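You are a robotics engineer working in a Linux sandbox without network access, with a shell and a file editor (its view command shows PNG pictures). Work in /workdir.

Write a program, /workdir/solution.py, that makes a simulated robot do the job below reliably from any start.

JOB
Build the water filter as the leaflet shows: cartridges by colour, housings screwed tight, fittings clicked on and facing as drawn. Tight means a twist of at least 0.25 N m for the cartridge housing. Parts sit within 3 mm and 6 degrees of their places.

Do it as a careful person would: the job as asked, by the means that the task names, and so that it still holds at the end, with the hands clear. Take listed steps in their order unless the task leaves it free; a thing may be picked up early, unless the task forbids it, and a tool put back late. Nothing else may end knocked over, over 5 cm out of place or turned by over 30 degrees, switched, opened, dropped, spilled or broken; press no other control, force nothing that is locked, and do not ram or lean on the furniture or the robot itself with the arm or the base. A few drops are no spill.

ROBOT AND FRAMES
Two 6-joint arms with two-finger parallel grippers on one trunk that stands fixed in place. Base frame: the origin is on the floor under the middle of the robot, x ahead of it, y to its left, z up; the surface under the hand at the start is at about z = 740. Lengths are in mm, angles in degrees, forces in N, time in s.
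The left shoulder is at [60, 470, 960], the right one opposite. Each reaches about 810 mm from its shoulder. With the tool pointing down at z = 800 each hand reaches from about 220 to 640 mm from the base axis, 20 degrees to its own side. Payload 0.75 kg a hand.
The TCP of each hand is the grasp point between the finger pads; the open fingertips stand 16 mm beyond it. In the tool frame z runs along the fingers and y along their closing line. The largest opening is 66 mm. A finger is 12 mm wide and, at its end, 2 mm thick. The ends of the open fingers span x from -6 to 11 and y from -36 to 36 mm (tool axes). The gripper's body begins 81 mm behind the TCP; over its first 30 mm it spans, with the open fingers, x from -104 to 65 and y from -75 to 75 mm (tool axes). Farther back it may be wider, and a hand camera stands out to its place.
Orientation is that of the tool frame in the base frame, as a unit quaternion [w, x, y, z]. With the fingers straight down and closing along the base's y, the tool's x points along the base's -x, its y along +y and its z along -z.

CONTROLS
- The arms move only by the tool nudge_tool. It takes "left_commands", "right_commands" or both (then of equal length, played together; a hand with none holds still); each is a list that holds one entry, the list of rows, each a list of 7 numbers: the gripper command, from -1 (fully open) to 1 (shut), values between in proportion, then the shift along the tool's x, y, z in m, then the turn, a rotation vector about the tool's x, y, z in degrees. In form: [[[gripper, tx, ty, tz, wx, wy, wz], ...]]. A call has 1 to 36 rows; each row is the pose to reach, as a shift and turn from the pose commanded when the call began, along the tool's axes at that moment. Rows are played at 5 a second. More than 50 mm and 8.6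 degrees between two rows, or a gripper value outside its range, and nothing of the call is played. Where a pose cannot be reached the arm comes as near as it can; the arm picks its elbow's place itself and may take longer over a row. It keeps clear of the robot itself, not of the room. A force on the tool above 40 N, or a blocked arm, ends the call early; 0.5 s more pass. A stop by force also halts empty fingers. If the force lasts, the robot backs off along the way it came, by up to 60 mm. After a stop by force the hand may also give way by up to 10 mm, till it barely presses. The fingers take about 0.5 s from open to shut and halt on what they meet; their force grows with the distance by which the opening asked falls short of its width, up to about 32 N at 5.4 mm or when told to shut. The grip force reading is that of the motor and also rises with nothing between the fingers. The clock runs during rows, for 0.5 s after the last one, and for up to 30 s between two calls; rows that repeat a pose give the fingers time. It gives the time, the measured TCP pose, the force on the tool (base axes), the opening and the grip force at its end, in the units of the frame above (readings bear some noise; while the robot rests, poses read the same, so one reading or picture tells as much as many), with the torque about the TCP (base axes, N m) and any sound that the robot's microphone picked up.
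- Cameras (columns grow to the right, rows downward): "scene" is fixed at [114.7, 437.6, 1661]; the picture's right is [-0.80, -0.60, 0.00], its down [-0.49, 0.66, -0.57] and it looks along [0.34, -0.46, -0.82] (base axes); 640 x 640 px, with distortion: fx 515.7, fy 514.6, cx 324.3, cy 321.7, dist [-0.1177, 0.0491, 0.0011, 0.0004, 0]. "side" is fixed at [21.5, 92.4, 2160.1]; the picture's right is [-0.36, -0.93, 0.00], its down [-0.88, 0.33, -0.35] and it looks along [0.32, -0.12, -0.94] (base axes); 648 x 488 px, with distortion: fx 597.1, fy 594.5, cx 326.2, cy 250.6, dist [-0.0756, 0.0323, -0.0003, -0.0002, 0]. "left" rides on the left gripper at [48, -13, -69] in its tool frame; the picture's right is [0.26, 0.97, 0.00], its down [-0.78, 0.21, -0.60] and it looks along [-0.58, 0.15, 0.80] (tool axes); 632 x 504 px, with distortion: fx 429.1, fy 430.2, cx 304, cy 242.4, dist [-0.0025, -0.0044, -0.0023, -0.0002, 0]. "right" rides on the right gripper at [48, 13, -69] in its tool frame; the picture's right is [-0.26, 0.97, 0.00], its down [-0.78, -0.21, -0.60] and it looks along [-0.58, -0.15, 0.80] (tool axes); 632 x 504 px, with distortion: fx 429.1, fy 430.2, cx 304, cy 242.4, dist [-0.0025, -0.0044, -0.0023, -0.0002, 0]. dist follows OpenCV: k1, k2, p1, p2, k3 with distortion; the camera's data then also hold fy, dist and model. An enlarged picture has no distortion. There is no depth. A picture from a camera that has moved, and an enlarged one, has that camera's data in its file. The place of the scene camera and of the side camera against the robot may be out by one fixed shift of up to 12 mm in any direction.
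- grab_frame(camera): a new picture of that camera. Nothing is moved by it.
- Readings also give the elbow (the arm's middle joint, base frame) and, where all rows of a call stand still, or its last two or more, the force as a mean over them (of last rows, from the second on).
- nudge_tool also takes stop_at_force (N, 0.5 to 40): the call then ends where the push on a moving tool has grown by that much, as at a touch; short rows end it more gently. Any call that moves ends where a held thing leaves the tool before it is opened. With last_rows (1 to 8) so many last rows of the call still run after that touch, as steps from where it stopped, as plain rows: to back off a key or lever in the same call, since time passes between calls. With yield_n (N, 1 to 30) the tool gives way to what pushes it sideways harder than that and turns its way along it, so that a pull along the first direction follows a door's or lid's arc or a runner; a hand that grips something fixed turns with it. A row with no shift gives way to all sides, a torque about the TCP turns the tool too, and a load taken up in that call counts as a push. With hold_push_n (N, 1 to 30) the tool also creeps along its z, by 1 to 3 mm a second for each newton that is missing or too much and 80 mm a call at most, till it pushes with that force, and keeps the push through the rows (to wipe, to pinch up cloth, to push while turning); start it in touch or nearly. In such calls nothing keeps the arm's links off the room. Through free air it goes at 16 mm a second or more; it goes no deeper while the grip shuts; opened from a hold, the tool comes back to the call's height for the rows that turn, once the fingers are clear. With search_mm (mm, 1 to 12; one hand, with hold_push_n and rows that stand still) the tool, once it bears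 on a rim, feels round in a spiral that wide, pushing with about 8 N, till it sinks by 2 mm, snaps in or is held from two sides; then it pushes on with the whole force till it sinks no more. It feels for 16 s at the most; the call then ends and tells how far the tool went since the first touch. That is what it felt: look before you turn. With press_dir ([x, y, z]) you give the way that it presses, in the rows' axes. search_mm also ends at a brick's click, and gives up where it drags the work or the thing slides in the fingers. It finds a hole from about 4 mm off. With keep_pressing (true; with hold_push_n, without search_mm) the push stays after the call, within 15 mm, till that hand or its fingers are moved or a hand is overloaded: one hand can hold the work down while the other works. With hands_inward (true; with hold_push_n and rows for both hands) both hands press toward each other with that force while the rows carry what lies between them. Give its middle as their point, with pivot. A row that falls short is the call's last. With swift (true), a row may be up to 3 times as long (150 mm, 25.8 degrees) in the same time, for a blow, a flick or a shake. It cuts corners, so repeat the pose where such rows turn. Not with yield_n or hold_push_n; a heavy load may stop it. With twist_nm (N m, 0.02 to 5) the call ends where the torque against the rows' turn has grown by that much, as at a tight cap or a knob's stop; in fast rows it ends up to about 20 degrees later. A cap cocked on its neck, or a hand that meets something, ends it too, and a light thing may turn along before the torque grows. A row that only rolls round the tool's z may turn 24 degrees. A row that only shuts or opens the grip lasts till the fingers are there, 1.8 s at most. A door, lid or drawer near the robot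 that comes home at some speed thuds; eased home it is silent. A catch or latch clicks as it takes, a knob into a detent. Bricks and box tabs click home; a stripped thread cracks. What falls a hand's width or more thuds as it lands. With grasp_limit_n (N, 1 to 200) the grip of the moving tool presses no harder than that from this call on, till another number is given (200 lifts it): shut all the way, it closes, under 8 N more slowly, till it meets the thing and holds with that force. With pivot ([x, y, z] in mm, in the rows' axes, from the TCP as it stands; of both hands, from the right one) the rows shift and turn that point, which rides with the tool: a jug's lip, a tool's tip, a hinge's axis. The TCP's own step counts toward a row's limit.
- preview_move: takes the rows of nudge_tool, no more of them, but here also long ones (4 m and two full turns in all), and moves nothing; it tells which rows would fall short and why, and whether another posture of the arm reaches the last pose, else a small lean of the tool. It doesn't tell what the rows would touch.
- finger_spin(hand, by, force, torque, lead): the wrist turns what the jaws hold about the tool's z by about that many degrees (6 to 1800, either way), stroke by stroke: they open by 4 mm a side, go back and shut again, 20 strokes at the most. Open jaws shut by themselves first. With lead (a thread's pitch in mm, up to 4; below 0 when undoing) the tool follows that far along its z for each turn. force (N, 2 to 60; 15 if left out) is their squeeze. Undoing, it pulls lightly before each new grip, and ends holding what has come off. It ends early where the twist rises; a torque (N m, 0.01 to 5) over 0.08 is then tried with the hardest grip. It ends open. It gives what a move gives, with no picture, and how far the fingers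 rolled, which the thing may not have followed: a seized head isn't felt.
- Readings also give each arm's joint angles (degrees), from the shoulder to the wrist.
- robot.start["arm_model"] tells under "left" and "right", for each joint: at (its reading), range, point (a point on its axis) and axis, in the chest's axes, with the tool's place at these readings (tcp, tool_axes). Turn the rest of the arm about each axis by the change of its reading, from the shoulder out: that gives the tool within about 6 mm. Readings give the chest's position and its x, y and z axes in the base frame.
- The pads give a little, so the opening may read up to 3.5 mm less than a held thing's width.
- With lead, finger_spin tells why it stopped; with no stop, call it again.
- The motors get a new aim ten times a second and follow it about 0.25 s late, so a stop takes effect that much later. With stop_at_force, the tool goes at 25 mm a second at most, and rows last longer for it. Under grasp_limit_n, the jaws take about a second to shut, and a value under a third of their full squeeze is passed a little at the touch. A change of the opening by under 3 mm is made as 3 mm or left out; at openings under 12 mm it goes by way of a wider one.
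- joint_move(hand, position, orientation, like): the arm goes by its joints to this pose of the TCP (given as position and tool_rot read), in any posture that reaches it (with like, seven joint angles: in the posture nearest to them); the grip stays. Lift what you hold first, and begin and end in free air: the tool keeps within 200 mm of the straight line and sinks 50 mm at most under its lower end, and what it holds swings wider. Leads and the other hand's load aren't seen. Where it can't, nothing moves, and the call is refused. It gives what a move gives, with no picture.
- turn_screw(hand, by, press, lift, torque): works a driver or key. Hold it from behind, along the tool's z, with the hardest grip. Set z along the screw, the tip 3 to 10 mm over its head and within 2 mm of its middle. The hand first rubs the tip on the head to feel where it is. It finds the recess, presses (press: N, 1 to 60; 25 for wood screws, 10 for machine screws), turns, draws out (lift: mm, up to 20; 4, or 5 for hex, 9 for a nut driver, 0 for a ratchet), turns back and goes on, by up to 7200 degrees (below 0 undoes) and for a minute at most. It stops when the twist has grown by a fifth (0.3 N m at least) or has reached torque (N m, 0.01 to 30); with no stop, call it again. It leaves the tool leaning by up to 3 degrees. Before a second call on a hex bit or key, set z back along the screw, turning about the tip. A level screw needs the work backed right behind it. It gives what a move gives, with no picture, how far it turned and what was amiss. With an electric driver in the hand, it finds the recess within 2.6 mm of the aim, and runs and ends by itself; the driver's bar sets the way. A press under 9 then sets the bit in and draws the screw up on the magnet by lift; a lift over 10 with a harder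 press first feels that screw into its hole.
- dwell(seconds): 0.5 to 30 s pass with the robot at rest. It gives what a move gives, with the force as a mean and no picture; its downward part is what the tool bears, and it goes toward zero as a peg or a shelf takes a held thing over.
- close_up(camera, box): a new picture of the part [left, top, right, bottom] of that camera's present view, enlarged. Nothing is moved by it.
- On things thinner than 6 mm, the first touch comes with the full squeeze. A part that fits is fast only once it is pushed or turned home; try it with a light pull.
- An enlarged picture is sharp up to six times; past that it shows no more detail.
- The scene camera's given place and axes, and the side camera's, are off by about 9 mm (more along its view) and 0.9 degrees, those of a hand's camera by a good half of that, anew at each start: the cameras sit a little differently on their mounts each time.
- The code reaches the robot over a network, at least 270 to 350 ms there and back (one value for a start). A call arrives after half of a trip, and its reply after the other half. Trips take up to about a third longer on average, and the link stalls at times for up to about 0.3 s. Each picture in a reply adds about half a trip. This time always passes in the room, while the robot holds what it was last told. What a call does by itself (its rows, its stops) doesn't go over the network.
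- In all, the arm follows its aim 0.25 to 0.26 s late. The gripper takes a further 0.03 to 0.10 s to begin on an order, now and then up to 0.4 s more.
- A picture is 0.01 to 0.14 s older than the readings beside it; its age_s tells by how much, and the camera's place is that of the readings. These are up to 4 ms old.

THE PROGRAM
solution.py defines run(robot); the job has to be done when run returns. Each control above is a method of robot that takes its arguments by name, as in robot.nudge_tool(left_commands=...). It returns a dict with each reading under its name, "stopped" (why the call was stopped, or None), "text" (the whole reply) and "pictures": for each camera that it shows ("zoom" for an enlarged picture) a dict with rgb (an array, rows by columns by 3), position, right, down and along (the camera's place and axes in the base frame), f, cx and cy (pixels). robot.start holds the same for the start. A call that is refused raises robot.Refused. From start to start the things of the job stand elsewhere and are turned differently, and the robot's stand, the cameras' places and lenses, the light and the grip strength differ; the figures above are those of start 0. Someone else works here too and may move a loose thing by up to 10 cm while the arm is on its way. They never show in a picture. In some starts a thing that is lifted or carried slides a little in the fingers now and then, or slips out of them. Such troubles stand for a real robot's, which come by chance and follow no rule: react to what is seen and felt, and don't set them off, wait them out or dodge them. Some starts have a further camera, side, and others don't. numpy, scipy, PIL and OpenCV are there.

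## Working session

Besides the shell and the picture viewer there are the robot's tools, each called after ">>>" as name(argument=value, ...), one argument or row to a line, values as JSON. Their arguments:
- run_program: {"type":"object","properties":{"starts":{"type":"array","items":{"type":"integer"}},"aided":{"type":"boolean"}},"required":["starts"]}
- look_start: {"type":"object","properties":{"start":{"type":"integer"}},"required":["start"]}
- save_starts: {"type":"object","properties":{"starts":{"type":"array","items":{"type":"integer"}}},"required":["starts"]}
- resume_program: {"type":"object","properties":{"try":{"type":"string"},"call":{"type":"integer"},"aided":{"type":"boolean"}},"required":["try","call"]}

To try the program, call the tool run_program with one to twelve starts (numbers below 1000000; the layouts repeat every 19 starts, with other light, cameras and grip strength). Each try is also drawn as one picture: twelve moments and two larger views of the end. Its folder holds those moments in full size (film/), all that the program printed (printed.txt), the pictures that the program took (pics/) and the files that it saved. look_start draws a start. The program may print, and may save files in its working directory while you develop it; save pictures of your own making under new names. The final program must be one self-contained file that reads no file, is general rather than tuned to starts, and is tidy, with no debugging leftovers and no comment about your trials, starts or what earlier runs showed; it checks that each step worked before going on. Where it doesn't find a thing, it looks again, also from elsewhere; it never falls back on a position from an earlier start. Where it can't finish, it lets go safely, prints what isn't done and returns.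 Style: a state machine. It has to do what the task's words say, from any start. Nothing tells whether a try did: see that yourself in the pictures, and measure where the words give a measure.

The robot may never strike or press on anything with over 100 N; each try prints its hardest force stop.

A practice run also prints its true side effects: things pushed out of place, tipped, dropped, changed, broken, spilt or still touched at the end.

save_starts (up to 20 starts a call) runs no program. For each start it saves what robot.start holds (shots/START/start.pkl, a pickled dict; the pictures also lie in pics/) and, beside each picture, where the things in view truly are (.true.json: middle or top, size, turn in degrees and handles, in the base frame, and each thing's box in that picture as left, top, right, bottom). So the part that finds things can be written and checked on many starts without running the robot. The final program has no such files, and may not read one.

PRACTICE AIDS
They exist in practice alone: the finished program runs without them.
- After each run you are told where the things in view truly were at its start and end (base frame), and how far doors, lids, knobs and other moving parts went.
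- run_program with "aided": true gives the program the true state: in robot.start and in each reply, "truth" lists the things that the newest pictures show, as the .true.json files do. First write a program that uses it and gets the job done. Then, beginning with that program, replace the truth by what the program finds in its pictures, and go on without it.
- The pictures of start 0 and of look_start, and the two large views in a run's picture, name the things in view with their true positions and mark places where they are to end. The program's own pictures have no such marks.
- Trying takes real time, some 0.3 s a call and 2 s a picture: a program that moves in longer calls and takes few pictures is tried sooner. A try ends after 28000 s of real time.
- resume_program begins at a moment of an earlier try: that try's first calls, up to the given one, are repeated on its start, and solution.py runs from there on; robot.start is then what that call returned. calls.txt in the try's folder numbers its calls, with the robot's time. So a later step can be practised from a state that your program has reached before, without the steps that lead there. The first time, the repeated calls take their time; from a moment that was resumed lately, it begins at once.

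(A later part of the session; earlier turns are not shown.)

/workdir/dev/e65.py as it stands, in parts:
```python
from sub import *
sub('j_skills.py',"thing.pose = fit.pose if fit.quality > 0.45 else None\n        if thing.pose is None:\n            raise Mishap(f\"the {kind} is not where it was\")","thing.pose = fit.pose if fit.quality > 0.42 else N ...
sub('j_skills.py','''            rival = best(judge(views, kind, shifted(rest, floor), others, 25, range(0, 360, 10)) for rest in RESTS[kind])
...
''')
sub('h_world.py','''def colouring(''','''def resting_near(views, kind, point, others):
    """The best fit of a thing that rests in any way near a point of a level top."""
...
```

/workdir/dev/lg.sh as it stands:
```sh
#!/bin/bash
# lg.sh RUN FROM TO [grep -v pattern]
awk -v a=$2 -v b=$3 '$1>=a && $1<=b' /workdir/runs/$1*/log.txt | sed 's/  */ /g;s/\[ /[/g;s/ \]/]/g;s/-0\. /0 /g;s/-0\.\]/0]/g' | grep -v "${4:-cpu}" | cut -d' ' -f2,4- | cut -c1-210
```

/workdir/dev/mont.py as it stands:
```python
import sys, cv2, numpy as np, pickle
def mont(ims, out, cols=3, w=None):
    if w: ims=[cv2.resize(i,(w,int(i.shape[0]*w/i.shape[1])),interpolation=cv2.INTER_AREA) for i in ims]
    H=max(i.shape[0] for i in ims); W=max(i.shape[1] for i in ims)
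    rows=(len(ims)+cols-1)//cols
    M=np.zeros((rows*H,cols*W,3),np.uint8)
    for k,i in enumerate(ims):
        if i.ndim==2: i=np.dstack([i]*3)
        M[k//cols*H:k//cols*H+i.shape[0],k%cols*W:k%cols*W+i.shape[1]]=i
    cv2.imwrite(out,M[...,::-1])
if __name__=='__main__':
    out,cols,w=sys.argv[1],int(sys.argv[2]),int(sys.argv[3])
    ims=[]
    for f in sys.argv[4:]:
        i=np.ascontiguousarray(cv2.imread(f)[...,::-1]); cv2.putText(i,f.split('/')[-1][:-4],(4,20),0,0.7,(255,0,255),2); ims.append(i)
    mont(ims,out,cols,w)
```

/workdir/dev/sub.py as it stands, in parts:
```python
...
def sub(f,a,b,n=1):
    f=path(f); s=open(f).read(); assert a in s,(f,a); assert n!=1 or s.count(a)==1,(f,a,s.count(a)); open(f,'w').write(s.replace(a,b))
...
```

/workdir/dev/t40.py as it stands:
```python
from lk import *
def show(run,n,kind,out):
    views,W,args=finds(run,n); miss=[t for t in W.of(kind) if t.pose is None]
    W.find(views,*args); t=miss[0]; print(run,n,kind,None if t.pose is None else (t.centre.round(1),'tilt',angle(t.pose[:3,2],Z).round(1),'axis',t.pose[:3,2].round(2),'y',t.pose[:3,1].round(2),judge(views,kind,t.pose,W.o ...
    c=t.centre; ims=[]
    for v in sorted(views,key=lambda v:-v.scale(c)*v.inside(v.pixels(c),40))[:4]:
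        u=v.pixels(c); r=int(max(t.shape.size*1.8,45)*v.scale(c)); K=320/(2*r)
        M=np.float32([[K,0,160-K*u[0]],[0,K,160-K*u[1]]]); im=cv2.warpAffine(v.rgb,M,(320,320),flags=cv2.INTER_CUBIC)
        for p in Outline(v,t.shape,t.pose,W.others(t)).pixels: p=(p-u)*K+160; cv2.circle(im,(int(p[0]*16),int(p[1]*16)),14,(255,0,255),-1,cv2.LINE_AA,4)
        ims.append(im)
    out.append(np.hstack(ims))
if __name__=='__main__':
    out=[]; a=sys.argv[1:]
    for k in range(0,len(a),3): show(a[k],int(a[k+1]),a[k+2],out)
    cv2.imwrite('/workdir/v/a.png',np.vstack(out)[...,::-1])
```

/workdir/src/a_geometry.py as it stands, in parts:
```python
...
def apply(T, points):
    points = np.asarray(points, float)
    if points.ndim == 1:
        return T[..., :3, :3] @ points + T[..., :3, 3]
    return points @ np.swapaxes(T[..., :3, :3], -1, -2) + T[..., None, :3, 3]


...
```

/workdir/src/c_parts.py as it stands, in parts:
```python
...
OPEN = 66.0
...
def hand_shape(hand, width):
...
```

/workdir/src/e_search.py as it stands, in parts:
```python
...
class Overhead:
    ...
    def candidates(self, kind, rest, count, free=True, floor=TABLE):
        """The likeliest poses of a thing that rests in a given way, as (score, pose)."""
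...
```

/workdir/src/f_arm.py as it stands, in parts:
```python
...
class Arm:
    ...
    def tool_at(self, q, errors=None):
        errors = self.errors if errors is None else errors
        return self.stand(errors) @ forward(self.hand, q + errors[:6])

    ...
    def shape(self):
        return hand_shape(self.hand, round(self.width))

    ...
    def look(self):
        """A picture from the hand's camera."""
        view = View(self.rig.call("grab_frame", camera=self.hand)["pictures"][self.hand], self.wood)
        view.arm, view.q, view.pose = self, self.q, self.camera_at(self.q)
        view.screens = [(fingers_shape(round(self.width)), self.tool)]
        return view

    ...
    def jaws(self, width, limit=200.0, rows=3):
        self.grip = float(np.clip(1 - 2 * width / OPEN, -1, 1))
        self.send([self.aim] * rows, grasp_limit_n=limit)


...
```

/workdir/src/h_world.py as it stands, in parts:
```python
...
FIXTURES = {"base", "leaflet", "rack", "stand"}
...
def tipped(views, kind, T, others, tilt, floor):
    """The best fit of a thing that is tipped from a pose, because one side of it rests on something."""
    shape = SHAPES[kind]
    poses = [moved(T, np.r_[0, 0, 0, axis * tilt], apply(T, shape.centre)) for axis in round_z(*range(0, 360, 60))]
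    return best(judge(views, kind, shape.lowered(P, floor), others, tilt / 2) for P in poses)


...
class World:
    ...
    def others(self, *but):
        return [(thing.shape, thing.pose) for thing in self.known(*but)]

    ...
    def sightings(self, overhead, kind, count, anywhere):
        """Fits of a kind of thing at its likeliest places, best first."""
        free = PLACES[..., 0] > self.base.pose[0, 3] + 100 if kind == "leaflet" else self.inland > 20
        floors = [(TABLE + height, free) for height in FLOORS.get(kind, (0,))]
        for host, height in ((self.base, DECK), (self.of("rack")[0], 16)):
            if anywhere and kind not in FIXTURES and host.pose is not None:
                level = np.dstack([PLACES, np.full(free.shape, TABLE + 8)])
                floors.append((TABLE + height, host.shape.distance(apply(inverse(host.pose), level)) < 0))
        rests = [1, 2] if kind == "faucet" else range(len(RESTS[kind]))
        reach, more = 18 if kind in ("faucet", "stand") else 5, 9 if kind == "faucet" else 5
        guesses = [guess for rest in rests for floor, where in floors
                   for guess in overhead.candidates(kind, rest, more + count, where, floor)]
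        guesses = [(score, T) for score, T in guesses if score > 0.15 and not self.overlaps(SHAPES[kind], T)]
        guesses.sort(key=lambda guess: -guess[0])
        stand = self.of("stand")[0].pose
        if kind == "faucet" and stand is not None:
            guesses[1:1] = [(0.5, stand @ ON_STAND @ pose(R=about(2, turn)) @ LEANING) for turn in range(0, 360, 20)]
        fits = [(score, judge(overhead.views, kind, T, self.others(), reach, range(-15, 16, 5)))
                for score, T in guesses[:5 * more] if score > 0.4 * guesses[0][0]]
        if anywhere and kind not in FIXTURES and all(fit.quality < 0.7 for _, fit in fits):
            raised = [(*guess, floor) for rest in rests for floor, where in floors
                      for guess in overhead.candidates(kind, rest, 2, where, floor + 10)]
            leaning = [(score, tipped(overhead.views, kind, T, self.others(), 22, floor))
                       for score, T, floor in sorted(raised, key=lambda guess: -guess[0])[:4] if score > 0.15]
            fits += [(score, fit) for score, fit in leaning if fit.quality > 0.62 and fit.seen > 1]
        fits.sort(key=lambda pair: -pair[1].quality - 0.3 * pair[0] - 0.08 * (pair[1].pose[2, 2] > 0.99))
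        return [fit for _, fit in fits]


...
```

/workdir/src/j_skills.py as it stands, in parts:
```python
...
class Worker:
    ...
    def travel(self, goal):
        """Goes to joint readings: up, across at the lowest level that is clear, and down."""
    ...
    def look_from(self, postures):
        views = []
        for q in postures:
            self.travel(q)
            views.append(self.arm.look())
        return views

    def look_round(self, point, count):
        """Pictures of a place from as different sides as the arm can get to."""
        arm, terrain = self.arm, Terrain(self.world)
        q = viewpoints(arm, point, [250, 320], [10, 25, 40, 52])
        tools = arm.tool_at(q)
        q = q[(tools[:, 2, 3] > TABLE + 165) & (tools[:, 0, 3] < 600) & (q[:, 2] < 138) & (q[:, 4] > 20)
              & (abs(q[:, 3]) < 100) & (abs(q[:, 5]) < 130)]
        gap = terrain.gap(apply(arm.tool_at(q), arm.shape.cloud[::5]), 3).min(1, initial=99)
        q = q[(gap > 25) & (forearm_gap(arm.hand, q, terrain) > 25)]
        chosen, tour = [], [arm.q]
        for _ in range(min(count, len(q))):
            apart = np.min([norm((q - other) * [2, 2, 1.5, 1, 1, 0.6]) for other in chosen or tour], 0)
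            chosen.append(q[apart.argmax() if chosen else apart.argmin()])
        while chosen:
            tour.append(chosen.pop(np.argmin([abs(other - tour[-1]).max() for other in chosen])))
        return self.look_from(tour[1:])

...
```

```bash
cd /workdir && cat dev/t44.py; ls runs/052_start75/film | head -20; grep -n "find\|MISHAP\|GIVEUP" runs/052_start75/log.txt | head -20; cd dev && python3 t44.py 052_start75 162 620 -260
```

```text
from lk import *
from mont import mont
views,W,args=finds(sys.argv[1],int(sys.argv[2])); c=np.array([float(sys.argv[3]),float(sys.argv[4]),750])
vs=[v for v in views if v.inside(v.pixels(c),10)]; print(len(views),len(vs),W.of('leaflet')[0].pose[:3,3])
mont([v.rgb for v in vs[:12]],'/workdir/v/a.png',4,400)
00_0s.png
01_83s.png
02_154s.png
03_348s.png
04_724s.png
05_1000s.png
06_1391s.png
07_1714s.png
08_2358s.png
09_3214s.png
10_3565s.png
11_4108s.png
16:  86   247 MISHAP carry let fall
23: 100   282   find [('housing', None), ('housing', None)]
29: 162   460   find [('housing', None), ('housing', [663.0, -234.0, 767.0])]
30: 162   460 MISHAP search the housing is not found
69: 215   635   find [('housing', None)]
74: 280   811   find [('housing', None)]
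75: 280   811 MISHAP search the housing is not found
82: 379  1089   find [('housing', None)]
83: 379  1089 MISHAP search the housing is not found
90: 482  1365   find [('housing', None)]
91: 482  1365 MISHAP search the housing is not found
95: 487  1402 GIVEUP housing
114: 512  1476 MISHAP pick the housing is slipping from the fingers
121: 528  1519   find [('housing', [627.0, -424.0, 767.0])]
183: 637  1802 MISHAP pick the housing is not where it was
190: 653  1849   find [('housing', None)]
195: 717  2024   find [('housing', None)]
196: 717  2024 MISHAP search the housing is not found
203: 807  2265   find [('housing', [684.0, -232.0, 766.0])]
225: 835  2352 MISHAP carry let fall
28 13 [684.4  -44.09 742.78]
```

View /workdir/v/a.png

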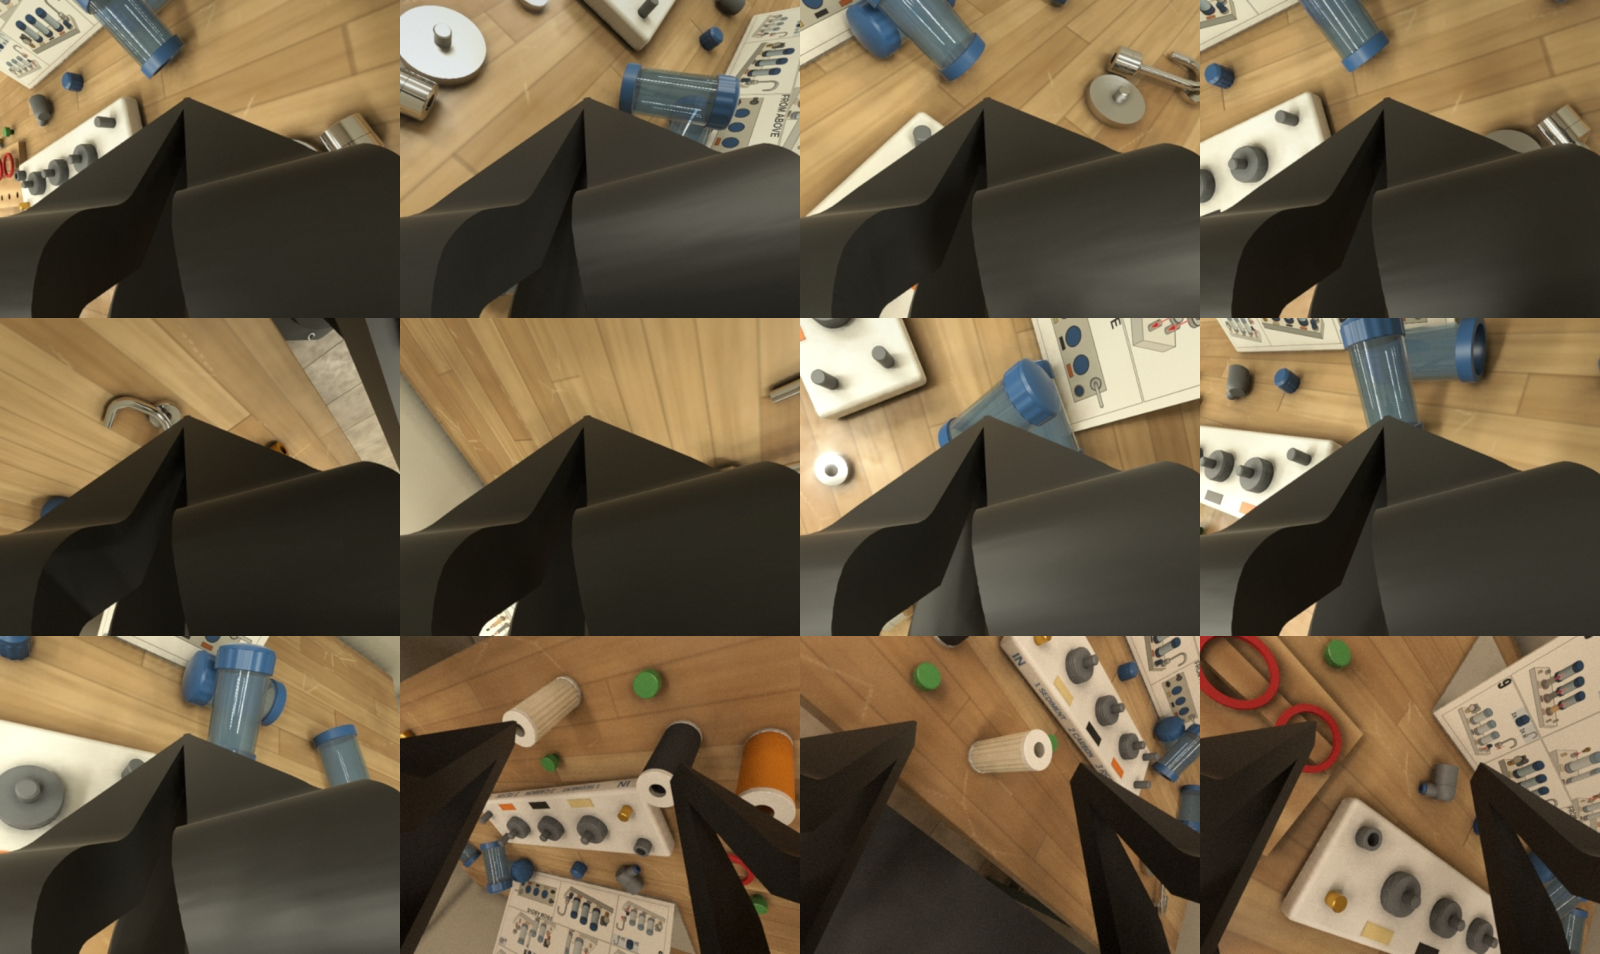

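```bash
cd /workdir && cat src/f_arm.py
```

```text
# ---------------------------------------------------------------- the arms

ERROR_SPREAD = np.array([2.0] * 6 + [4.0] * 3 + [0.5] * 3 + [4.0] * 3 + [0.3] * 3)
JOINT_STIFFNESS = np.array([43, 265, 227, 78, 37, 10.4])
RUN_UP = np.array([0.2, 0.6, 0.7, 0.4, 0.5, 0.4])
TOUCH = 10.0


class Mishap(Exception):
    """Something did not go as planned."""


def slack(hand, q):
    """Middle and half width of the band in which each joint rests beside its aim."""
    T, elbow, wrist, axes = chain(hand, q)
    reach = (np.array([elbow, wrist, T[:3, 3]]) - SHOULDER[hand])[:, :2] @ unit((wrist - SHOULDER[hand])[:2])
    shoulder = max(reach @ [1.1e-3, 1.55e-3, 1.0e-3], 0.4)
    forearm = (reach - reach[0]) @ [0, 1.55e-3, 1.0e-3]
    roll, pitch = axes[3:5] @ np.cross(Z, T[:3, 2])
    middle = np.array([0, 0.15 + 0.93 * shoulder, 0.36 * forearm, 0.44 * roll, 0.06 + 0.24 * pitch, 0])
    return middle, np.array([0.15, 0.3 + 0.61 * shoulder, 0.45, 0.12, 0.2, 0.13])


def stride(hand, a, b, pace):
    """How many rows a move of the joints takes, at so many mm to the row."""
    T = forward(hand, np.linspace(a, b, 9))
    steps = difference(T[:-1], T[1:]) * 8
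    return max(norm(steps[:, :3]).max() / pace, norm(steps[:, 3:]).max() / 7.5, abs(b - a).max() / 9)


class Arm:
    """One arm: its readings, the errors of these readings, and moves that allow for its friction."""

    def __init__(self, rig, hand):
        self.rig, self.hand = rig, hand
        self.errors = np.zeros(18)
        self.grip = -1.0
        self.read(rig.robot.start)
        self.aim, self.doubt = self.q, 1.0
        view = View(rig.robot.start["pictures"][hand])
        self.mount, self.wood = inverse(forward(hand, self.q)) @ view.pose, view.wood

    def read(self, reply):
        """Takes the joint angles, sharpened by the finer reading of the pose."""
        w, x, y, z = reply[self.hand + "_tool_rot"]
        T = pose(reply[self.hand + "_position"], Rotation.from_quat([x, y, z, w]).as_matrix())
        q = np.delete(np.array(reply[self.hand + "_joint angles"], float), 2)
        weight = np.array([20, 20, 20, 12, 12, 12.0])
        J = jacobian(self.hand, q) * weight[:, None]
        miss = difference(forward(self.hand, q), T) * weight
        self.q = q + np.linalg.solve(J.T @ J + 900 * np.eye(6), J.T @ miss)
        self.width = reply[self.hand + "_grip_width"]
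        self.force = np.array(reply[self.hand + "_contact_force"])
        self.torque = np.array(reply[self.hand + "_ft_torque"])

    def stand(self, errors):
        return moved(np.eye(4), errors[12:], SHOULDER[self.hand])

    def tool_at(self, q, errors=None):
        errors = self.errors if errors is None else errors
        return self.stand(errors) @ forward(self.hand, q + errors[:6])

    def lens(self, errors=None):
        """The pose of the hand's camera in the tool frame."""
        return moved(self.mount, (self.errors if errors is None else errors)[6:12], self.mount[:3, 3])

    def camera_at(self, q):
        return self.tool_at(q) @ self.lens()

    def joints(self, T):
        """The joint readings at which the tool truly has these poses."""
        return joints_for(self.hand, inverse(self.stand(self.errors)) @ T) - self.errors[:6]

    def nearest(self, T, q):
        """The joint readings for a tool pose; beyond the arm's range, those near q that bring the fingertips there."""
        exact = self.joints(T)
        if ((exact > JOINT_LIMITS[:, 0]) & (exact < JOINT_LIMITS[:, 1])).all():
            return exact
        return least_squares(lambda q: difference(self.tool_at(q), T, TIP) * [1, 1, 1, 0.4, 0.4, 0.4],
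                             np.clip(q, *JOINT_RANGE.T), bounds=JOINT_LIMITS.T, max_nfev=30).x

    @property
    def tool(self):
        return self.tool_at(self.q)

    @property
    def shape(self):
        return hand_shape(self.hand, round(self.width))

    @property
    def screens(self):
        """The hand and the links, as things that may hide others."""
        joints = [SHOULDER[self.hand], *chain(self.hand, self.q)[1:3]]
        links = [Cylinder(pose(a, align(Z, unit(b - a))), 40, -20, norm(b - a) + 20) for a, b in zip(joints, joints[1:])]
        return [(self.shape, self.tool), (Shape(solids=links).finish(), np.eye(4))]

    def look(self):
        """A picture from the hand's camera."""
        view = View(self.rig.call("grab_frame", camera=self.hand)["pictures"][self.hand], self.wood)
        view.arm, view.q, view.pose = self, self.q, self.camera_at(self.q)
        view.screens = [(fingers_shape(round(self.width)), self.tool)]
        return view

    def send(self, aims, **options):
        """Plays joint aims as rows; a stop on the way is a mishap."""
        for first in range(0, len(aims), 36):
            part = np.array(aims[first:first + 36])
            steps = inverse(forward(self.hand, self.aim)) @ forward(self.hand, part)
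            rows = np.c_[np.full(len(part), self.grip), steps[:, :3, 3] / 1000, rot_vector(steps)]
            reply = self.rig.call("nudge_tool", **{self.hand + "_commands": [rows.tolist()]}, **options)
            self.aim = part[-1]
            if reply["stopped"] or "out of reach" in reply["text"]:
                self.aim, self.doubt = self.q - slack(self.hand, self.q)[0], 8.0
                raise Mishap(reply["stopped"] or "the arm fell short")

    def follow(self, path, pace=35.0, push=None, free=True, **options):
        """Goes through joint readings, each aim set past the friction; push is a force on top of that."""
        if not (joint_margin(np.array(path)) > -4).all():
            raise Mishap("a pose is out of reach")
        middle, half = slack(self.hand, self.q)
        side = np.clip((self.aim + middle - self.q) / half, -1, 1)
        aims, last = [self.aim], self.q

        def head_for(q):
            middle, half = slack(self.hand, q)
            aim = q - middle + half * side
            if push is not None:
                aim += push @ jacobian(self.hand, q)[:3] / 1000 / np.radians(np.radians(JOINT_STIFFNESS))
            count = max(stride(self.hand, aims[-1], aim, 42 if push is None else 14), stride(self.hand, last, q, pace))
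            aims.extend(np.linspace(aims[-1], aim, int(count) + 2)[1:])

        for index, q in enumerate(path):
            moving = abs(q - last) > 0.05
            side = np.where(moving, np.sign(q - last), side)
            if index == 0:
                head_for(last)
            head_for(q)
            last = q
        self.doubt += 0.08 + min(abs(last - self.q).max() / 40, 1)
        self.send(aims[1:] + aims[-1:], **options)
        if free and push is None:
            middle, half = slack(self.hand, self.q)
            found = (self.aim + middle - self.q) / half
            self.doubt /= 1 + self.doubt
            self.aim = self.aim + self.doubt * half * (np.where(moving, side, np.clip(found, -1, 1)) - found)

    def line(self, T, step=8.0):
        """Joint readings along the straight way to a tool pose."""
        start, path = self.tool, [self.q]
        way = difference(start, T)
        for share in np.linspace(0, 1, int(max(norm(way[:3]) / step, norm(way[3:]) / 5)) + 2)[1:]:
            path.append(self.nearest(moved(start, way * share, start[:3, 3]), path[-1]))
        return path[1:]

    def glide(self, T, step=8.0, **options):
        self.follow(self.line(T, step), **options)

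    def settle(self, T, point=TIP, within=(0.9, 1.5), way=-Z, tries=4):
        """Brings a point of the tool within (level, height) of a pose. Each try takes the same run-up,
        so that every joint ends on a known side of its friction."""
        goal = self.nearest(T, self.q)
        run_up = self.nearest(shifted(T, -5 * way), goal) - goal
        run_up = np.where(run_up < 0, -1, 1) * np.maximum(abs(run_up), RUN_UP)
        for count in range(tries + 4):
            miss = difference(self.tool, T, point)
            if norm(miss[:2]) < within[0] and abs(miss[2]) < within[1] and norm(miss[3:]) < 0.9:
                return
            if count >= tries and norm(miss[:3]) < 3.5:
                return
            self.follow([*self.line(self.tool_at(goal + run_up)), goal])
            if count and self.force[2] > TOUCH:
                break
        if norm(difference(self.tool, T, point)[:3]) > 6:
            raise Mishap("the hand is held up")

    def relax(self):
        """Takes the aim back to where friction alone holds the joints."""
        middle, half = slack(self.hand, self.q)
        aim = self.q - middle + np.clip(self.aim + middle - self.q, -half, half) / 2
        self.send(np.linspace(self.aim, aim, int(stride(self.hand, self.aim, aim, 42)) + 2)[1:])

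    def seek(self):
        """Lets the robot feel round for a hole under the load. Only a stop tells where that leaves the aim,
        so a seek in vain is followed by a light touch."""
        down = -forward(self.hand, self.aim)[2, :3]
        with suppress(Mishap):
            self.send([self.aim] * 6, hold_push_n=6, search_mm=4, press_dir=down.tolist())
            self.send([joints_for(self.hand, shifted(forward(self.hand, self.aim), -Z * depth)) for depth in (3, 6, 9)],
                      stop_at_force=0.5)
            self.aim, self.doubt = self.q, 8.0

    def jaws(self, width, limit=200.0, rows=3):
        self.grip = float(np.clip(1 - 2 * width / OPEN, -1, 1))
        self.send([self.aim] * rows, grasp_limit_n=limit)


class Rig:
    """The robot, with both arms kept up to date by every reply."""

    def __init__(self, robot):
        self.robot, self.clicked = robot, False
        self.arms = {hand: Arm(self, hand) for hand in HANDS}
        self.scene = View(robot.start["pictures"]["scene"])

    def call(self, control, **arguments):
        try:
            reply = getattr(self.robot, control)(**arguments)
        except self.robot.Refused as refusal:
            raise Mishap(f"a call was refused: {refusal}") from refusal
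        self.clicked |= bool(re.search("heard.*(snap|click)", reply["text"]))
        for arm in self.arms.values():
            if arm.hand + "_position" in reply:
                arm.read(reply)
        return reply

    def overlook(self, point, radius):
        """An enlarged picture from the scene camera of what lies round a point."""
        scene = self.scene
        half = scene.size * np.clip(radius * scene.scale(point) / scene.size.min(), 1 / 12, 0.45)
        middle = np.clip(scene.pixels(point), half, scene.size - half)
        box = np.r_[middle - half, middle + half].round().astype(int).tolist()
        view = View(self.call("close_up", camera="scene", box=box)["pictures"]["zoom"], scene.wood)
        view.pose, view.far = scene.pose, True
        view.screens = [screen for arm in self.arms.values() for screen in arm.screens]
        return view
```

```bash
cd /workdir && cat src/i_planner.py
```

```text
# ---------------------------------------------------------------- planning

BACK = 45.0
BULGES = np.array([[-104, 0, -120], [68, 0, -85], [0, 76, -85], [0, -76, -85]])


# Where a thing may be gripped: point, closing lines, width, depth on the pads, cost.
SITES = {
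    **{name: [((0, 0, 73), [Y], 36, 6, 0), ((0, 0, 46), [Y], 36, 6, 0.6)] for name in STATIONS},
    "housing": [((0, 0, 100), [Y], 55, 6, 0), ((0, 0, 58), [Y], 50.5, 6, 0.3), ((0, 0, 58), [Y], 50.5, 12, 0.9),
                ((0, 0, 8), [Y], 55.4, 8, 0.7)],
    "seal": [((0, 24.8, 2.3), [Y], 6, 10.5, 0), ((0, 24.8, 2.3), [Y], 6, 13.5, 1.5)],
    "plug": [((0, 0, 15.5), [Y], 22.8, 12.5, 0), ((0, 0, 17), [Y], 22.8, 13, 0.5), ((0, 0, 12.5), [Y], 22.8, 12.5, 1)],
    "strainer": [((0, 0, 18), [Y], 19.6, 12.5, 0), ((0, 0, 19.5), [Y], 19.6, 13, 0.5), ((0, 0, 15.5), [Y], 19.6, 12.5, 1)],
    "cap": [((0, 0, 14), [Y], 29, 9, 0), ((0, 0, 19), [Y], 29, 13, 0.8)],
    "collar": [((0, 0, 5.5), [Y], 35.6, 12.5, 0), ((0, 0, 7), [Y], 35.6, 13, 0.5)],
    "gauge": [((0, 0, 45), [X], 42, 10.5, 0), ((0, 0, 47), [Y], 16.2, 8, 0), ((0, 0, 12), round_z(), 26, 11, 0.6),
              ((0, 0, 45), round_y(-50, -35, -18, 18, 35, 50), 42, 11.5, 0.5)],
    "elbow": [((0, 0, 29), round_z(75, 90, 105), 31, 8, 0), ((-8, 0, 33.8), [X], 47.3, 12.5, 0.8),
              ((0, 0, 13), round_z(), 31, 10, 0.4), ((0, 0, 22), [Z], 44, 10, 0.8)],
    "faucet": [((0, 0, 40), round_z(), 10.8, 11.5, 0), ((0, 0, 52), round_z(), 10.8, 11.5, 0.5),
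               ((0, 0, 80), round_z(), 10.8, 12, 0.9), ((0, 0, 17), round_z(), 32, 9, 0),
               ((33, 0, 124.8), [Z], 10.8, 12.5, 3)],
}
STOPOVER_RESTS = {"elbow": [0, 1, 2], "strainer": [0, 1, 2], "faucet": [1, 2], "seal": [0], "collar": [0]}


@lru_cache(None)
def hand_cloud(hand, opening):
    """Points on a hand, and for each the margin that it has to keep."""
    solids = hand_shape(hand, opening).solids
    points = np.vstack([solid.surface(7.0 if index < 2 else 18.0) for index, solid in enumerate(solids)])
    points = points[(points[:, 2] > -25) | (np.arange(len(points)) % 3 == 0) | (points[:, 2] < -74)]
    points = np.random.default_rng(0).permutation(points).astype(np.float32)
    return points, (points[:, 2] < -25).astype(int)


@lru_cache(None)
def grasps(kind):
    """Tool poses in the frame of a thing that the open hand can enter, with width, opening and cost."""
    found = []
    for point, lines, width, depth, cost in SITES[kind]:
        opening = min(round(width) + (8 if kind == "seal" else 12), OPEN)
        points = hand_shape("left", opening).cloud
        points = np.vstack([points[points[:, 2] > -130] - Z * back for back in (0, 12, 25)])
        shut = fingers_shape(round(width) + 4).cloud
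        margin = np.where((shut[:, 2] < -12) & (kind == "elbow"), 3.5, 0.5)
        for line, slant, flip in product(lines, range(-180, 180, 5 if kind in ROUND else 10), (0, 180)):
            R = align(Y, line) @ about(1, 180 + slant) @ about(2, flip)
            T = pose(point - R @ [TIP[0], 0, depth], R)
            if (SHAPES[kind].distance(apply(T, shut)) > margin).all() and SHAPES[kind].distance(apply(T, points)).min() > 2.5:
                found.append((T, width, opening, cost))
    return tuple(map(np.array, zip(*found)))


def clearance_cost(hand, tools, opening, terrain):
    """The cost of the hand's nearness to things at these poses; infinite where it would touch."""
    points, margins = hand_cloud(hand, opening)
    cost = np.zeros(len(tools))
    for part in (slice(0, 40), slice(40, None)):
        for index in np.array_split(np.flatnonzero(cost < np.inf), len(tools) // 2000 + 1):
            at = apply(tools[index].astype(np.float32), points[part])
            for wider, (least, price) in enumerate((((-2.6, 3), np.inf), ((0.5, 7), 1.2), ((1.5, 14), 0.4))):
                near = (terrain.gap(at, margins[part] + wider) < np.take(least, margins[part])).any(1)
                cost[index[near]] = np.maximum(cost[index[near]], price)
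                index, at = index[~near], at[~near]
    return cost


def forearm_gap(hand, q, terrain):
    """How far the forearm stays above the things."""
    _, elbow, wrist, _ = chain(hand, q)
    return terrain.gap(np.linspace(wrist, elbow, 10)[1:7], 3).min(0) - 40


def posture_cost(arm, tools):
    """The cost of the arm's posture at these poses; infinite where it has none."""
    q = arm.joints(tools)
    lean = angle(tools[..., :3, 2], -Z)
    gaze = angle(tools[..., :3, :3] @ arm.mount[:3, 2], -Z)
    cost = ((lean / 50) ** 2 + (np.maximum(gaze - 60, 0) / 35) ** 2 + (tools[..., 2, 1] / 0.45) ** 2
            + (np.maximum(62 - q[..., 2], 0) / 20) ** 2
            + (np.maximum(28 - q[..., 4], 0) / 12) ** 2 + (np.maximum(12 - joint_margin(q), 0) / 8) ** 2)
    cramped = norm(apply(tools, BULGES) - SHOULDER[arm.hand]).min(-1) < 115
    return np.where((joint_margin(q) > 1.5) & (lean < 95) & ~cramped, cost, np.inf)


def tool_cost(arm, tools, opening, lift, terrain):
    """The cost of working at these poses, coming along the tool and leaving upward or the other way round."""
    cost = posture_cost(arm, tools)
    index = np.flatnonzero(cost < np.inf)
    behind = tools[index] @ pose(-Z * BACK)
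    reached = np.minimum(joint_margin(arm.joints(behind)), joint_margin(arm.joints(shifted(tools[index], Z * lift))))
    cost[index[(reached < 0.5) | (forearm_gap(arm.hand, arm.joints(tools[index]), terrain) < 0)]] = np.inf
    for back in (0, BACK):
        index = np.flatnonzero(cost < np.inf)
        cost[index] += clearance_cost(arm.hand, tools[index] @ pose(-Z * back), opening, terrain)
    return cost


class Places:
    """Places for a thing, each with the poses that are as good as one another there."""

    def __init__(self, poses, travel=0.0, host=None, cost=0.0):
        self.poses, self.travel, self.host, self.cost = np.array(poses), travel, host, cost

    def costs(self, arm, holds, openings, terrain):
        """The cost of each place, pose and hold."""
        cost = np.full((*self.poses.shape[:2], len(holds)), np.inf)
        tilts = (self.poses[0, :, None] @ holds)[..., 2, :3]
        level = ((abs(tilts[..., 1]) < 0.66) & (tilts[..., 2] < 0.1)).any(0)
        for opening in set(openings[level]):
            index = np.flatnonzero(level & (openings == opening))
            tools = self.poses[:, :, None] @ holds[index]
            cost[..., index] = tool_cost(arm, tools.reshape(-1, 4, 4), opening, self.travel + 25,
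                                         terrain).reshape(tools.shape[:3])
        return cost


def equivalents(kind, T, step=10):
    """The poses that look like T: a round thing may be turned about its axis."""
    if kind not in ROUND:
        return T[None]
    if abs(T[2, 2]) > 0.9:
        return T @ pose(R=about(2, np.arange(0, 360, step)))
    across = unit(np.cross(Z, T[:3, 2]))
    return pose(T[:3, 3], np.c_[np.cross(across, T[:3, 2]), across, T[:3, 2]] @ about(2, np.arange(-40, 41, 10)))


def stopovers(world, thing, terrain, away_from=None):
    """Places on the table, or on the stand, where a thing can wait."""
    kind, turns = thing.kind, pose(R=about(2, np.arange(0, 360, 30)))
    room = np.minimum(terrain.room[::2, ::2], world.inland - 25)
    room[(PLACES[..., 0] < 280) | (np.min([norm(PLACES - at[:2]) for at in SHOULDER.values()], 0) > 620)] = 0
    if away_from is not None:
        room[norm(PLACES - away_from[:2]) < 190] = 0
    spots = []
    while room.max() > 25 and len(spots) < 70:
        spots.append(PLACES[np.unravel_index(room.argmax(), room.shape)])
        room[norm(PLACES - spots[-1]) < 35 + 0.1 * abs(spots[-1][1])] = 0
    spots = pose(np.c_[np.reshape(spots, (-1, 2)), np.full(len(spots), TABLE)])
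    found = []
    for index in STOPOVER_RESTS.get(kind, [0, 1]):
        poses = shifted(spots[:, None] @ turns @ RESTS[kind][index], Z * 3 * (kind == "seal"))
        points = apply(poses, thing.shape.cloud[::3])
        free = (terrain.room[cells(points, 2)] > 12).all(-1) & (world.inland[cells(points)] > 30).all(-1)
        if kind in ROUND and index == 0:
            poses = np.array([equivalents(kind, T, 20) for T in poses[free.all(1), 0]])
        else:
            poses = poses[free][:, None]
        if len(poses):
            inland = world.inland[cells(apply(poses[:, 0], thing.shape.centre))]
            found.append(Places(poses, cost=0.5 * (index > 0) + np.maximum(1 - inland / 160, 0) * 2))
    stand = world.of("stand")[0]
    if kind == "faucet" and stand.pose is not None:
        found.append(Places((levelled(stand.pose, TABLE) @ ON_STAND @ turns)[:, None], STAND_PIN, stand, 1.5))
    return found


class Transfer:
    """One move of a thing: the arm, the hold, the pose it is taken at, and where it goes."""

    def __init__(self, arm, hold, width, opening, source, places, poses, cost):
        self.arm, self.hold, self.width, self.opening = arm, hold, width, opening
        self.source, self.places, self.poses, self.cost = source, places, poses, cost


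def refuge(arm, world, thing, hold, width, opening):
    """The transfer that puts a held thing down where that is easiest, or None."""
    terrain, options = Terrain(world), []
    for places in stopovers(world, thing, terrain):
        for rise in (0, 8):
            cost = Places(shifted(places.poses, Z * rise), places.travel).costs(arm, hold[None], np.array([opening]), terrain)
            cost = cost.min((1, 2)) + places.cost + rise
            options.append((cost.min(), places, shifted(places.poses[cost.argmin()], Z * rise)))
    cost, places, poses = min(options, key=lambda option: option[0], default=(np.inf, None, None))
    return Transfer(arm, hold, width, opening, None, places, poses, cost) if cost < np.inf else None


def pick_cost(arms, thing, terrain):
    """The cost of taking a thing with each of its equivalent poses, each arm and each hold. A housing is
    heavy enough to swing down in fingers that hold it by one end."""
    holds, _, openings, _ = grasps(thing.kind)
    source = Places([equivalents(thing.kind, thing.pose)], thing.travel)
    lever = norm(apply(thing.pose @ holds, TIP / 2)[:, :2] - thing.centre[:2]) * (thing.kind == "housing")
    return np.stack([source.costs(arm, holds, openings, terrain)[0] for arm in arms], 1) + (lever / 27) ** 2


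def plan(arms, world, thing, goal, terrain, ahead=None, away_from=None):
    """The first transfer of the cheapest chain that brings a thing to the goal, or None. Given the
    terrain that lies ahead, the thing is only brought to where it can wait for that time."""
    holds, widths, openings, own = grasps(thing.kind)

    def step(places):
        costs = [places.costs(arm, holds, openings, ahead or terrain).min(1) for arm in arms]
        return np.stack(costs, 1) + np.reshape(places.cost, (-1, 1, 1)) + own

    first = pick_cost(arms, thing, terrain)
    if first.min() == np.inf:
        return None
    stops, onward = [goal], step(goal)
    if ahead or (first.min(0) + onward).min() > 4.5:
        stops += stopovers(world, thing, ahead or terrain, away_from)
        steps = np.concatenate([onward, *map(step, stops[1:])])
        rest = np.r_[0, np.full(len(steps) - 1, np.inf)]
        for _ in range(3):
            rest = np.minimum(rest, 3 + (steps + (steps + rest[:, None, None]).min(0)).min((1, 2)))
        rest[0] = np.inf if ahead else 0
        onward = steps + rest[:, None, None]
    total = first.min(0) + onward
    if total.min() == np.inf:
        return None
    place, hand, hold = np.unravel_index(total.argmin(), total.shape)
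    places, poses = [(places, poses) for places in stops for poses in places.poses][place]
    source = equivalents(thing.kind, thing.pose)[first[:, hand, hold].argmin()]
    return Transfer(arms[hand], holds[hold], widths[hold], openings[hold], source, places, poses, total.min())
```

```bash
cd /workdir && grep "found" runs/052_start78/log.txt | head -2 | cut -c1-900; grep "found" runs/052_start77/log.txt | head -1 | cut -c1-900; dev/lg.sh 052_start77 688 790 | cut -c1-170 | head -40; cd dev; python3 t44.py 052_start77 781 461 328
```

```text
  71   194 found [('base', [538.0, 3.0, 770.0]), ('leaflet', [812.0, 70.0, 876.0]), ('rack', [586.0, 352.0, 751.0]), ('seal', [632.0, 296.0, 766.0]), ('seal', [608.0, 360.0, 765.0]), ('seal', [585.0, 424.0, 766.0]), ('housing', [602.0, -253.0, 768.0]), ('housing', [654.0, -419.0, 766.0]), ('housing', [500.0, -228.0, 767.0]), ('plug', [414.0, 439.0, 749.0]), ('plug', [346.0, 325.0, 750.0]), ('plug', [385.0, 107.0, 750.0]), ('cap', [661.0, -62.0, 752.0]), ('gauge', [419.0, 13.0, 751.0]), ('strainer', [411.0, 309.0, 751.0]), ('resin', [326.0, 403.0, 783.0]), ('carbon', [333.0, 161.0, 783.0]), ('sediment', [445.0, 237.0, 783.0]), ('elbow', [358.0, -332.0, 754.0]), ('faucet', [383.0, -120.0, 752.0]), ('stand', [505.0, -327.0, 753.0]), ('collar', [414.0, -87.0, 745.0]), ('collar', [321.0, -57.0, 745.0])]
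 547  1364 MISHAP search the housing is not found
  71   193 found [('base', [477.0, -116.0, 770.0]), ('leaflet', [810.0, -131.0, 875.0]), ('rack', [529.0, 268.0, 752.0]), ('seal', [567.0, 329.0, 768.0]), ('seal', [535.0, 196.0, 767.0]), ('seal', [551.0, 262.0, 767.0]), ('housing', [602.0, -377.0, 768.0]), ('housing', [651.0, -502.0, 768.0]), ('housing', [501.0, -352.0, 796.0]), ('plug', [401.0, 267.0, 751.0]), ('plug', [354.0, -26.0, 750.0]), ('plug', [619.0, 66.0, 749.0]), ('cap', [353.0, -188.0, 753.0]), ('gauge', [294.0, -109.0, 751.0]), ('strainer', [311.0, 199.0, 752.0]), ('resin', [371.0, 171.0, 783.0]), ('carbon', [281.0, 29.0, 783.0]), ('sediment', [337.0, 97.0, 783.0]), ('elbow', [597.0, -49.0, 752.0]), ('faucet', [509.0, -547.0, 751.0]), ('stand', [453.0, -434.0, 754.0]), ('collar', [318.0, -439.0, 745.0]), ('collar', [290.0, -270.0, 745.0])]
688 observe gauge q0.75 s0.97 n1 [0.1 -0.1 -0.1 0. 0. 1.]
688 TRANSFER gauge left from [368. 420. 772.] tilt 0 at 44 lean 10 w 16.2 -> SEAT [434. 31. 770.] tilt 0 lean 10 cost 0.1
689 jaws 28 -> 28.1 [0.2 -0.7 0.1]
691 observe gauge q0.59 s1.00 n5 [-0.2 -0.6 -0.4 0.1 -0.2 -0.1]
694 jaws 0 -> 14.8 [-0.4 0.2 -0.5]
694 TROUBLE drop gauge
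696 load gauge q0.66/0.73 s0.73 [0.3 -0.4 0 -0.4 0 -0.6] w 14.8
698 jaws 19.84598266253446 -> 19.8 [-0.4 -0.2 1.]
699 jaws 0 -> 0.0 [-1. 0.2 -0.2]
699 MISHAP carry let fall
699 RECOVER
701 jaws 12.0 -> 11.9 [0. -0.2 0.2]
707 locate q0.71 s0.29 [-0.3 1.2 0.3 0.1 0.1 0.] 
707 SEARCH
716 locate q0.00 s0.00 [0. 0. 0. 0. 0. 0.] 
716 check gauge False q0.00 s0.00 [0. 0. 0. 0. 0. 0.]
716 find [('gauge', None)]
716 SEARCH
781 locate q0.87 s1.15 [-0.7 -0.3 0.8 -0.2 0.2 -0.1] 
781 check gauge False q0.22 s0.12 [-2.1 -2.9 1.5 -0.4 0. 2.5]
781 find [('gauge', [461.0, 328.0, 763.0])]
781 TRANSFER gauge left from [461. 328. 763.] tilt 104 at 45 lean 52 w 42.0 -> table [408. 352. 740.] tilt 0 lean 54 cost 8.2
783 jaws 54 -> 53.6 [0 -0.4 0]
785 observe gauge q0.32 s0.87 n5 [3.3 -4.2 -0.2 2.7 3.6 -7.4]
785 MISHAP pick the gauge is not where it was
785 RECOVER
787 jaws 65.6 -> 65.9 [0.1 0.3 -0.1]
28 10 [ 710.45 -136.61  743.24]
```

View /workdir/v/a.png

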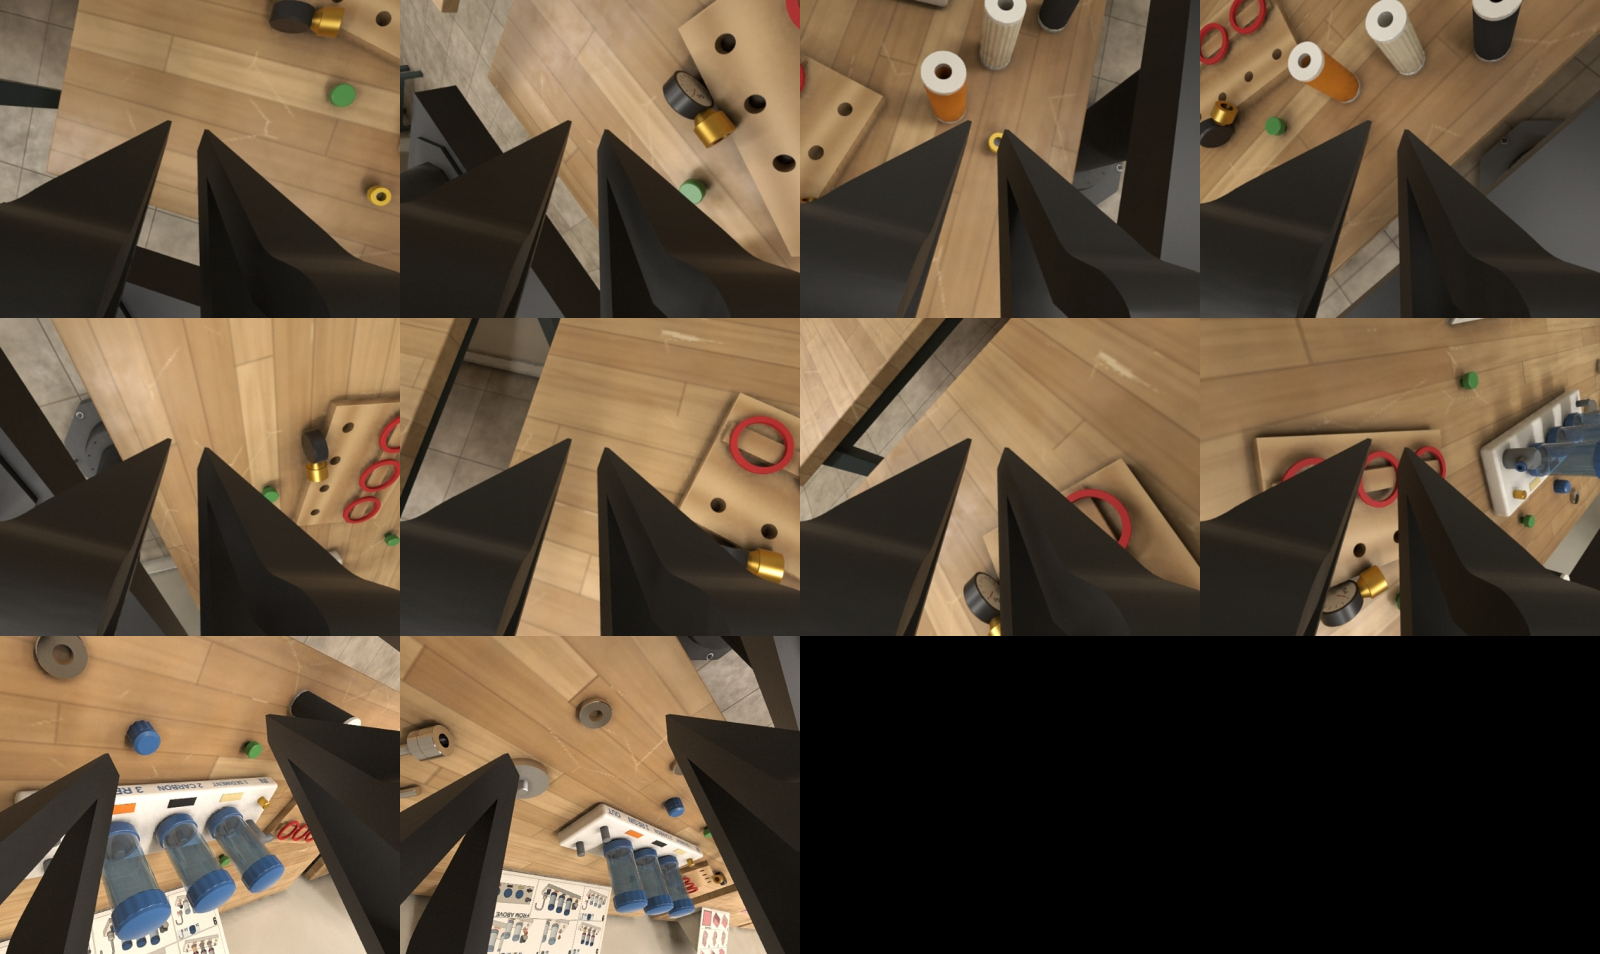

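```bash
cd /workdir/dev && cat sub.py && python3 - <<'E'
from sub import sub
sub('j_skills.py','''            self.travel(q)
            views.append(self.arm.look())
''','''            self.travel(q)
            if self.arm.width < 50:
                self.arm.jaws(OPEN)
            views.append(self.arm.look())
''')
sub('j_skills.py','''apply(arm.tool_at(q), arm.shape.cloud[::5])''','''apply(arm.tool_at(q), hand_shape(arm.hand, OPEN).cloud[::5])''')
sub('h_world.py','''        if anywhere and kind not in FIXTURES and all(fit.quality < 0.7 for _, fit in fits):
            raised = [(*guess, floor) for rest in rests for floor, where in floors
                      for guess in overhead.candidates(kind, rest, 2, where, floor + 10)]
            leaning = [(score, tipped(overhead.views, kind, T, self.others(), 22, floor))
                       for score, T, floor in sorted(raised, key=lambda guess: -guess[0])[:4] if score > 0.15]
            fits += [(score, fit) for score, fit in leaning if fit.quality > 0.62 and fit.seen > 1]
''','''        for tilt in (22, 50):
            if anywhere and kind not in FIXTURES and sum(fit.quality > 0.7 for _, fit in fits) < count:
                raised = [(*guess, floor) for rest in rests for floor, where in floors
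                          for guess in overhead.candidates(kind, rest, 2, where, floor + tilt / 2)]
                leaning = [(score, tipped(overhead.views, kind, T, self.others(), tilt, floor))
                           for score, T, floor in sorted(raised, key=lambda guess: -guess[0])[:4] if score > 0.15]
                fits += [(score, fit) for score, fit in leaning if fit.quality > 0.62 and fit.seen > 1]
''')
E
grep -n "OPEN =" ../src/*.py; time python3 t40.py 052_start77 781 gauge 052_start77 886 gauge
```

```text
import os
def path(f): return f if f.startswith('/') else '/workdir/'+f if '/' in f else '/workdir/src/'+f
def sub(f,a,b,n=1):
    f=path(f); s=open(f).read(); assert a in s,(f,a); assert n!=1 or s.count(a)==1,(f,a,s.count(a)); open(f,'w').write(s.replace(a,b))
def between(f,a,b,new):
    f=path(f); s=open(f).read(); assert s.count(a)==1,(a,s.count(a)); i=s.index(a); j=s.index(b,i+1) if b else len(s); open(f,'w').write(s[:i]+new+s[j:])
../src/c_parts.py:141:OPEN = 66.0
052_start77 781 gauge (array([462.6, 329.1, 765.3]), 'tilt', np.float64(99.0), 'axis', array([ 0.06,  0.99, -0.16]), 'y', array([-0.06,  0.16,  0.99]), np.float64(0.5178030872023763))
052_start77 886 gauge NoneTraceback (most recent call last):
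  File "/workdir/dev/t40.py", line 14, in <module>
    for k in range(0,len(a),3): show(a[k],int(a[k+1]),a[k+2],out)
                                ~~~~^^^^^^^^^^^^^^^^^^^^^^^^^^^^^
  File "/workdir/dev/t40.py", line 5, in show
    c=t.centre; ims=[]
      ^^^^^^^^
  File "/workdir/src/h_world.py", line 87, in centre
    return apply(self.pose, self.shape.centre)
  File "/workdir/src/a_geometry.py", line 88, in apply
    return T[..., :3, :3] @ points + T[..., :3, 3]
           ~^^^^^^^^^^^^^
TypeError: 'NoneType' object is not subscriptable

real	0m40.275s
user	0m40.289s
sys	0m0.168s
```

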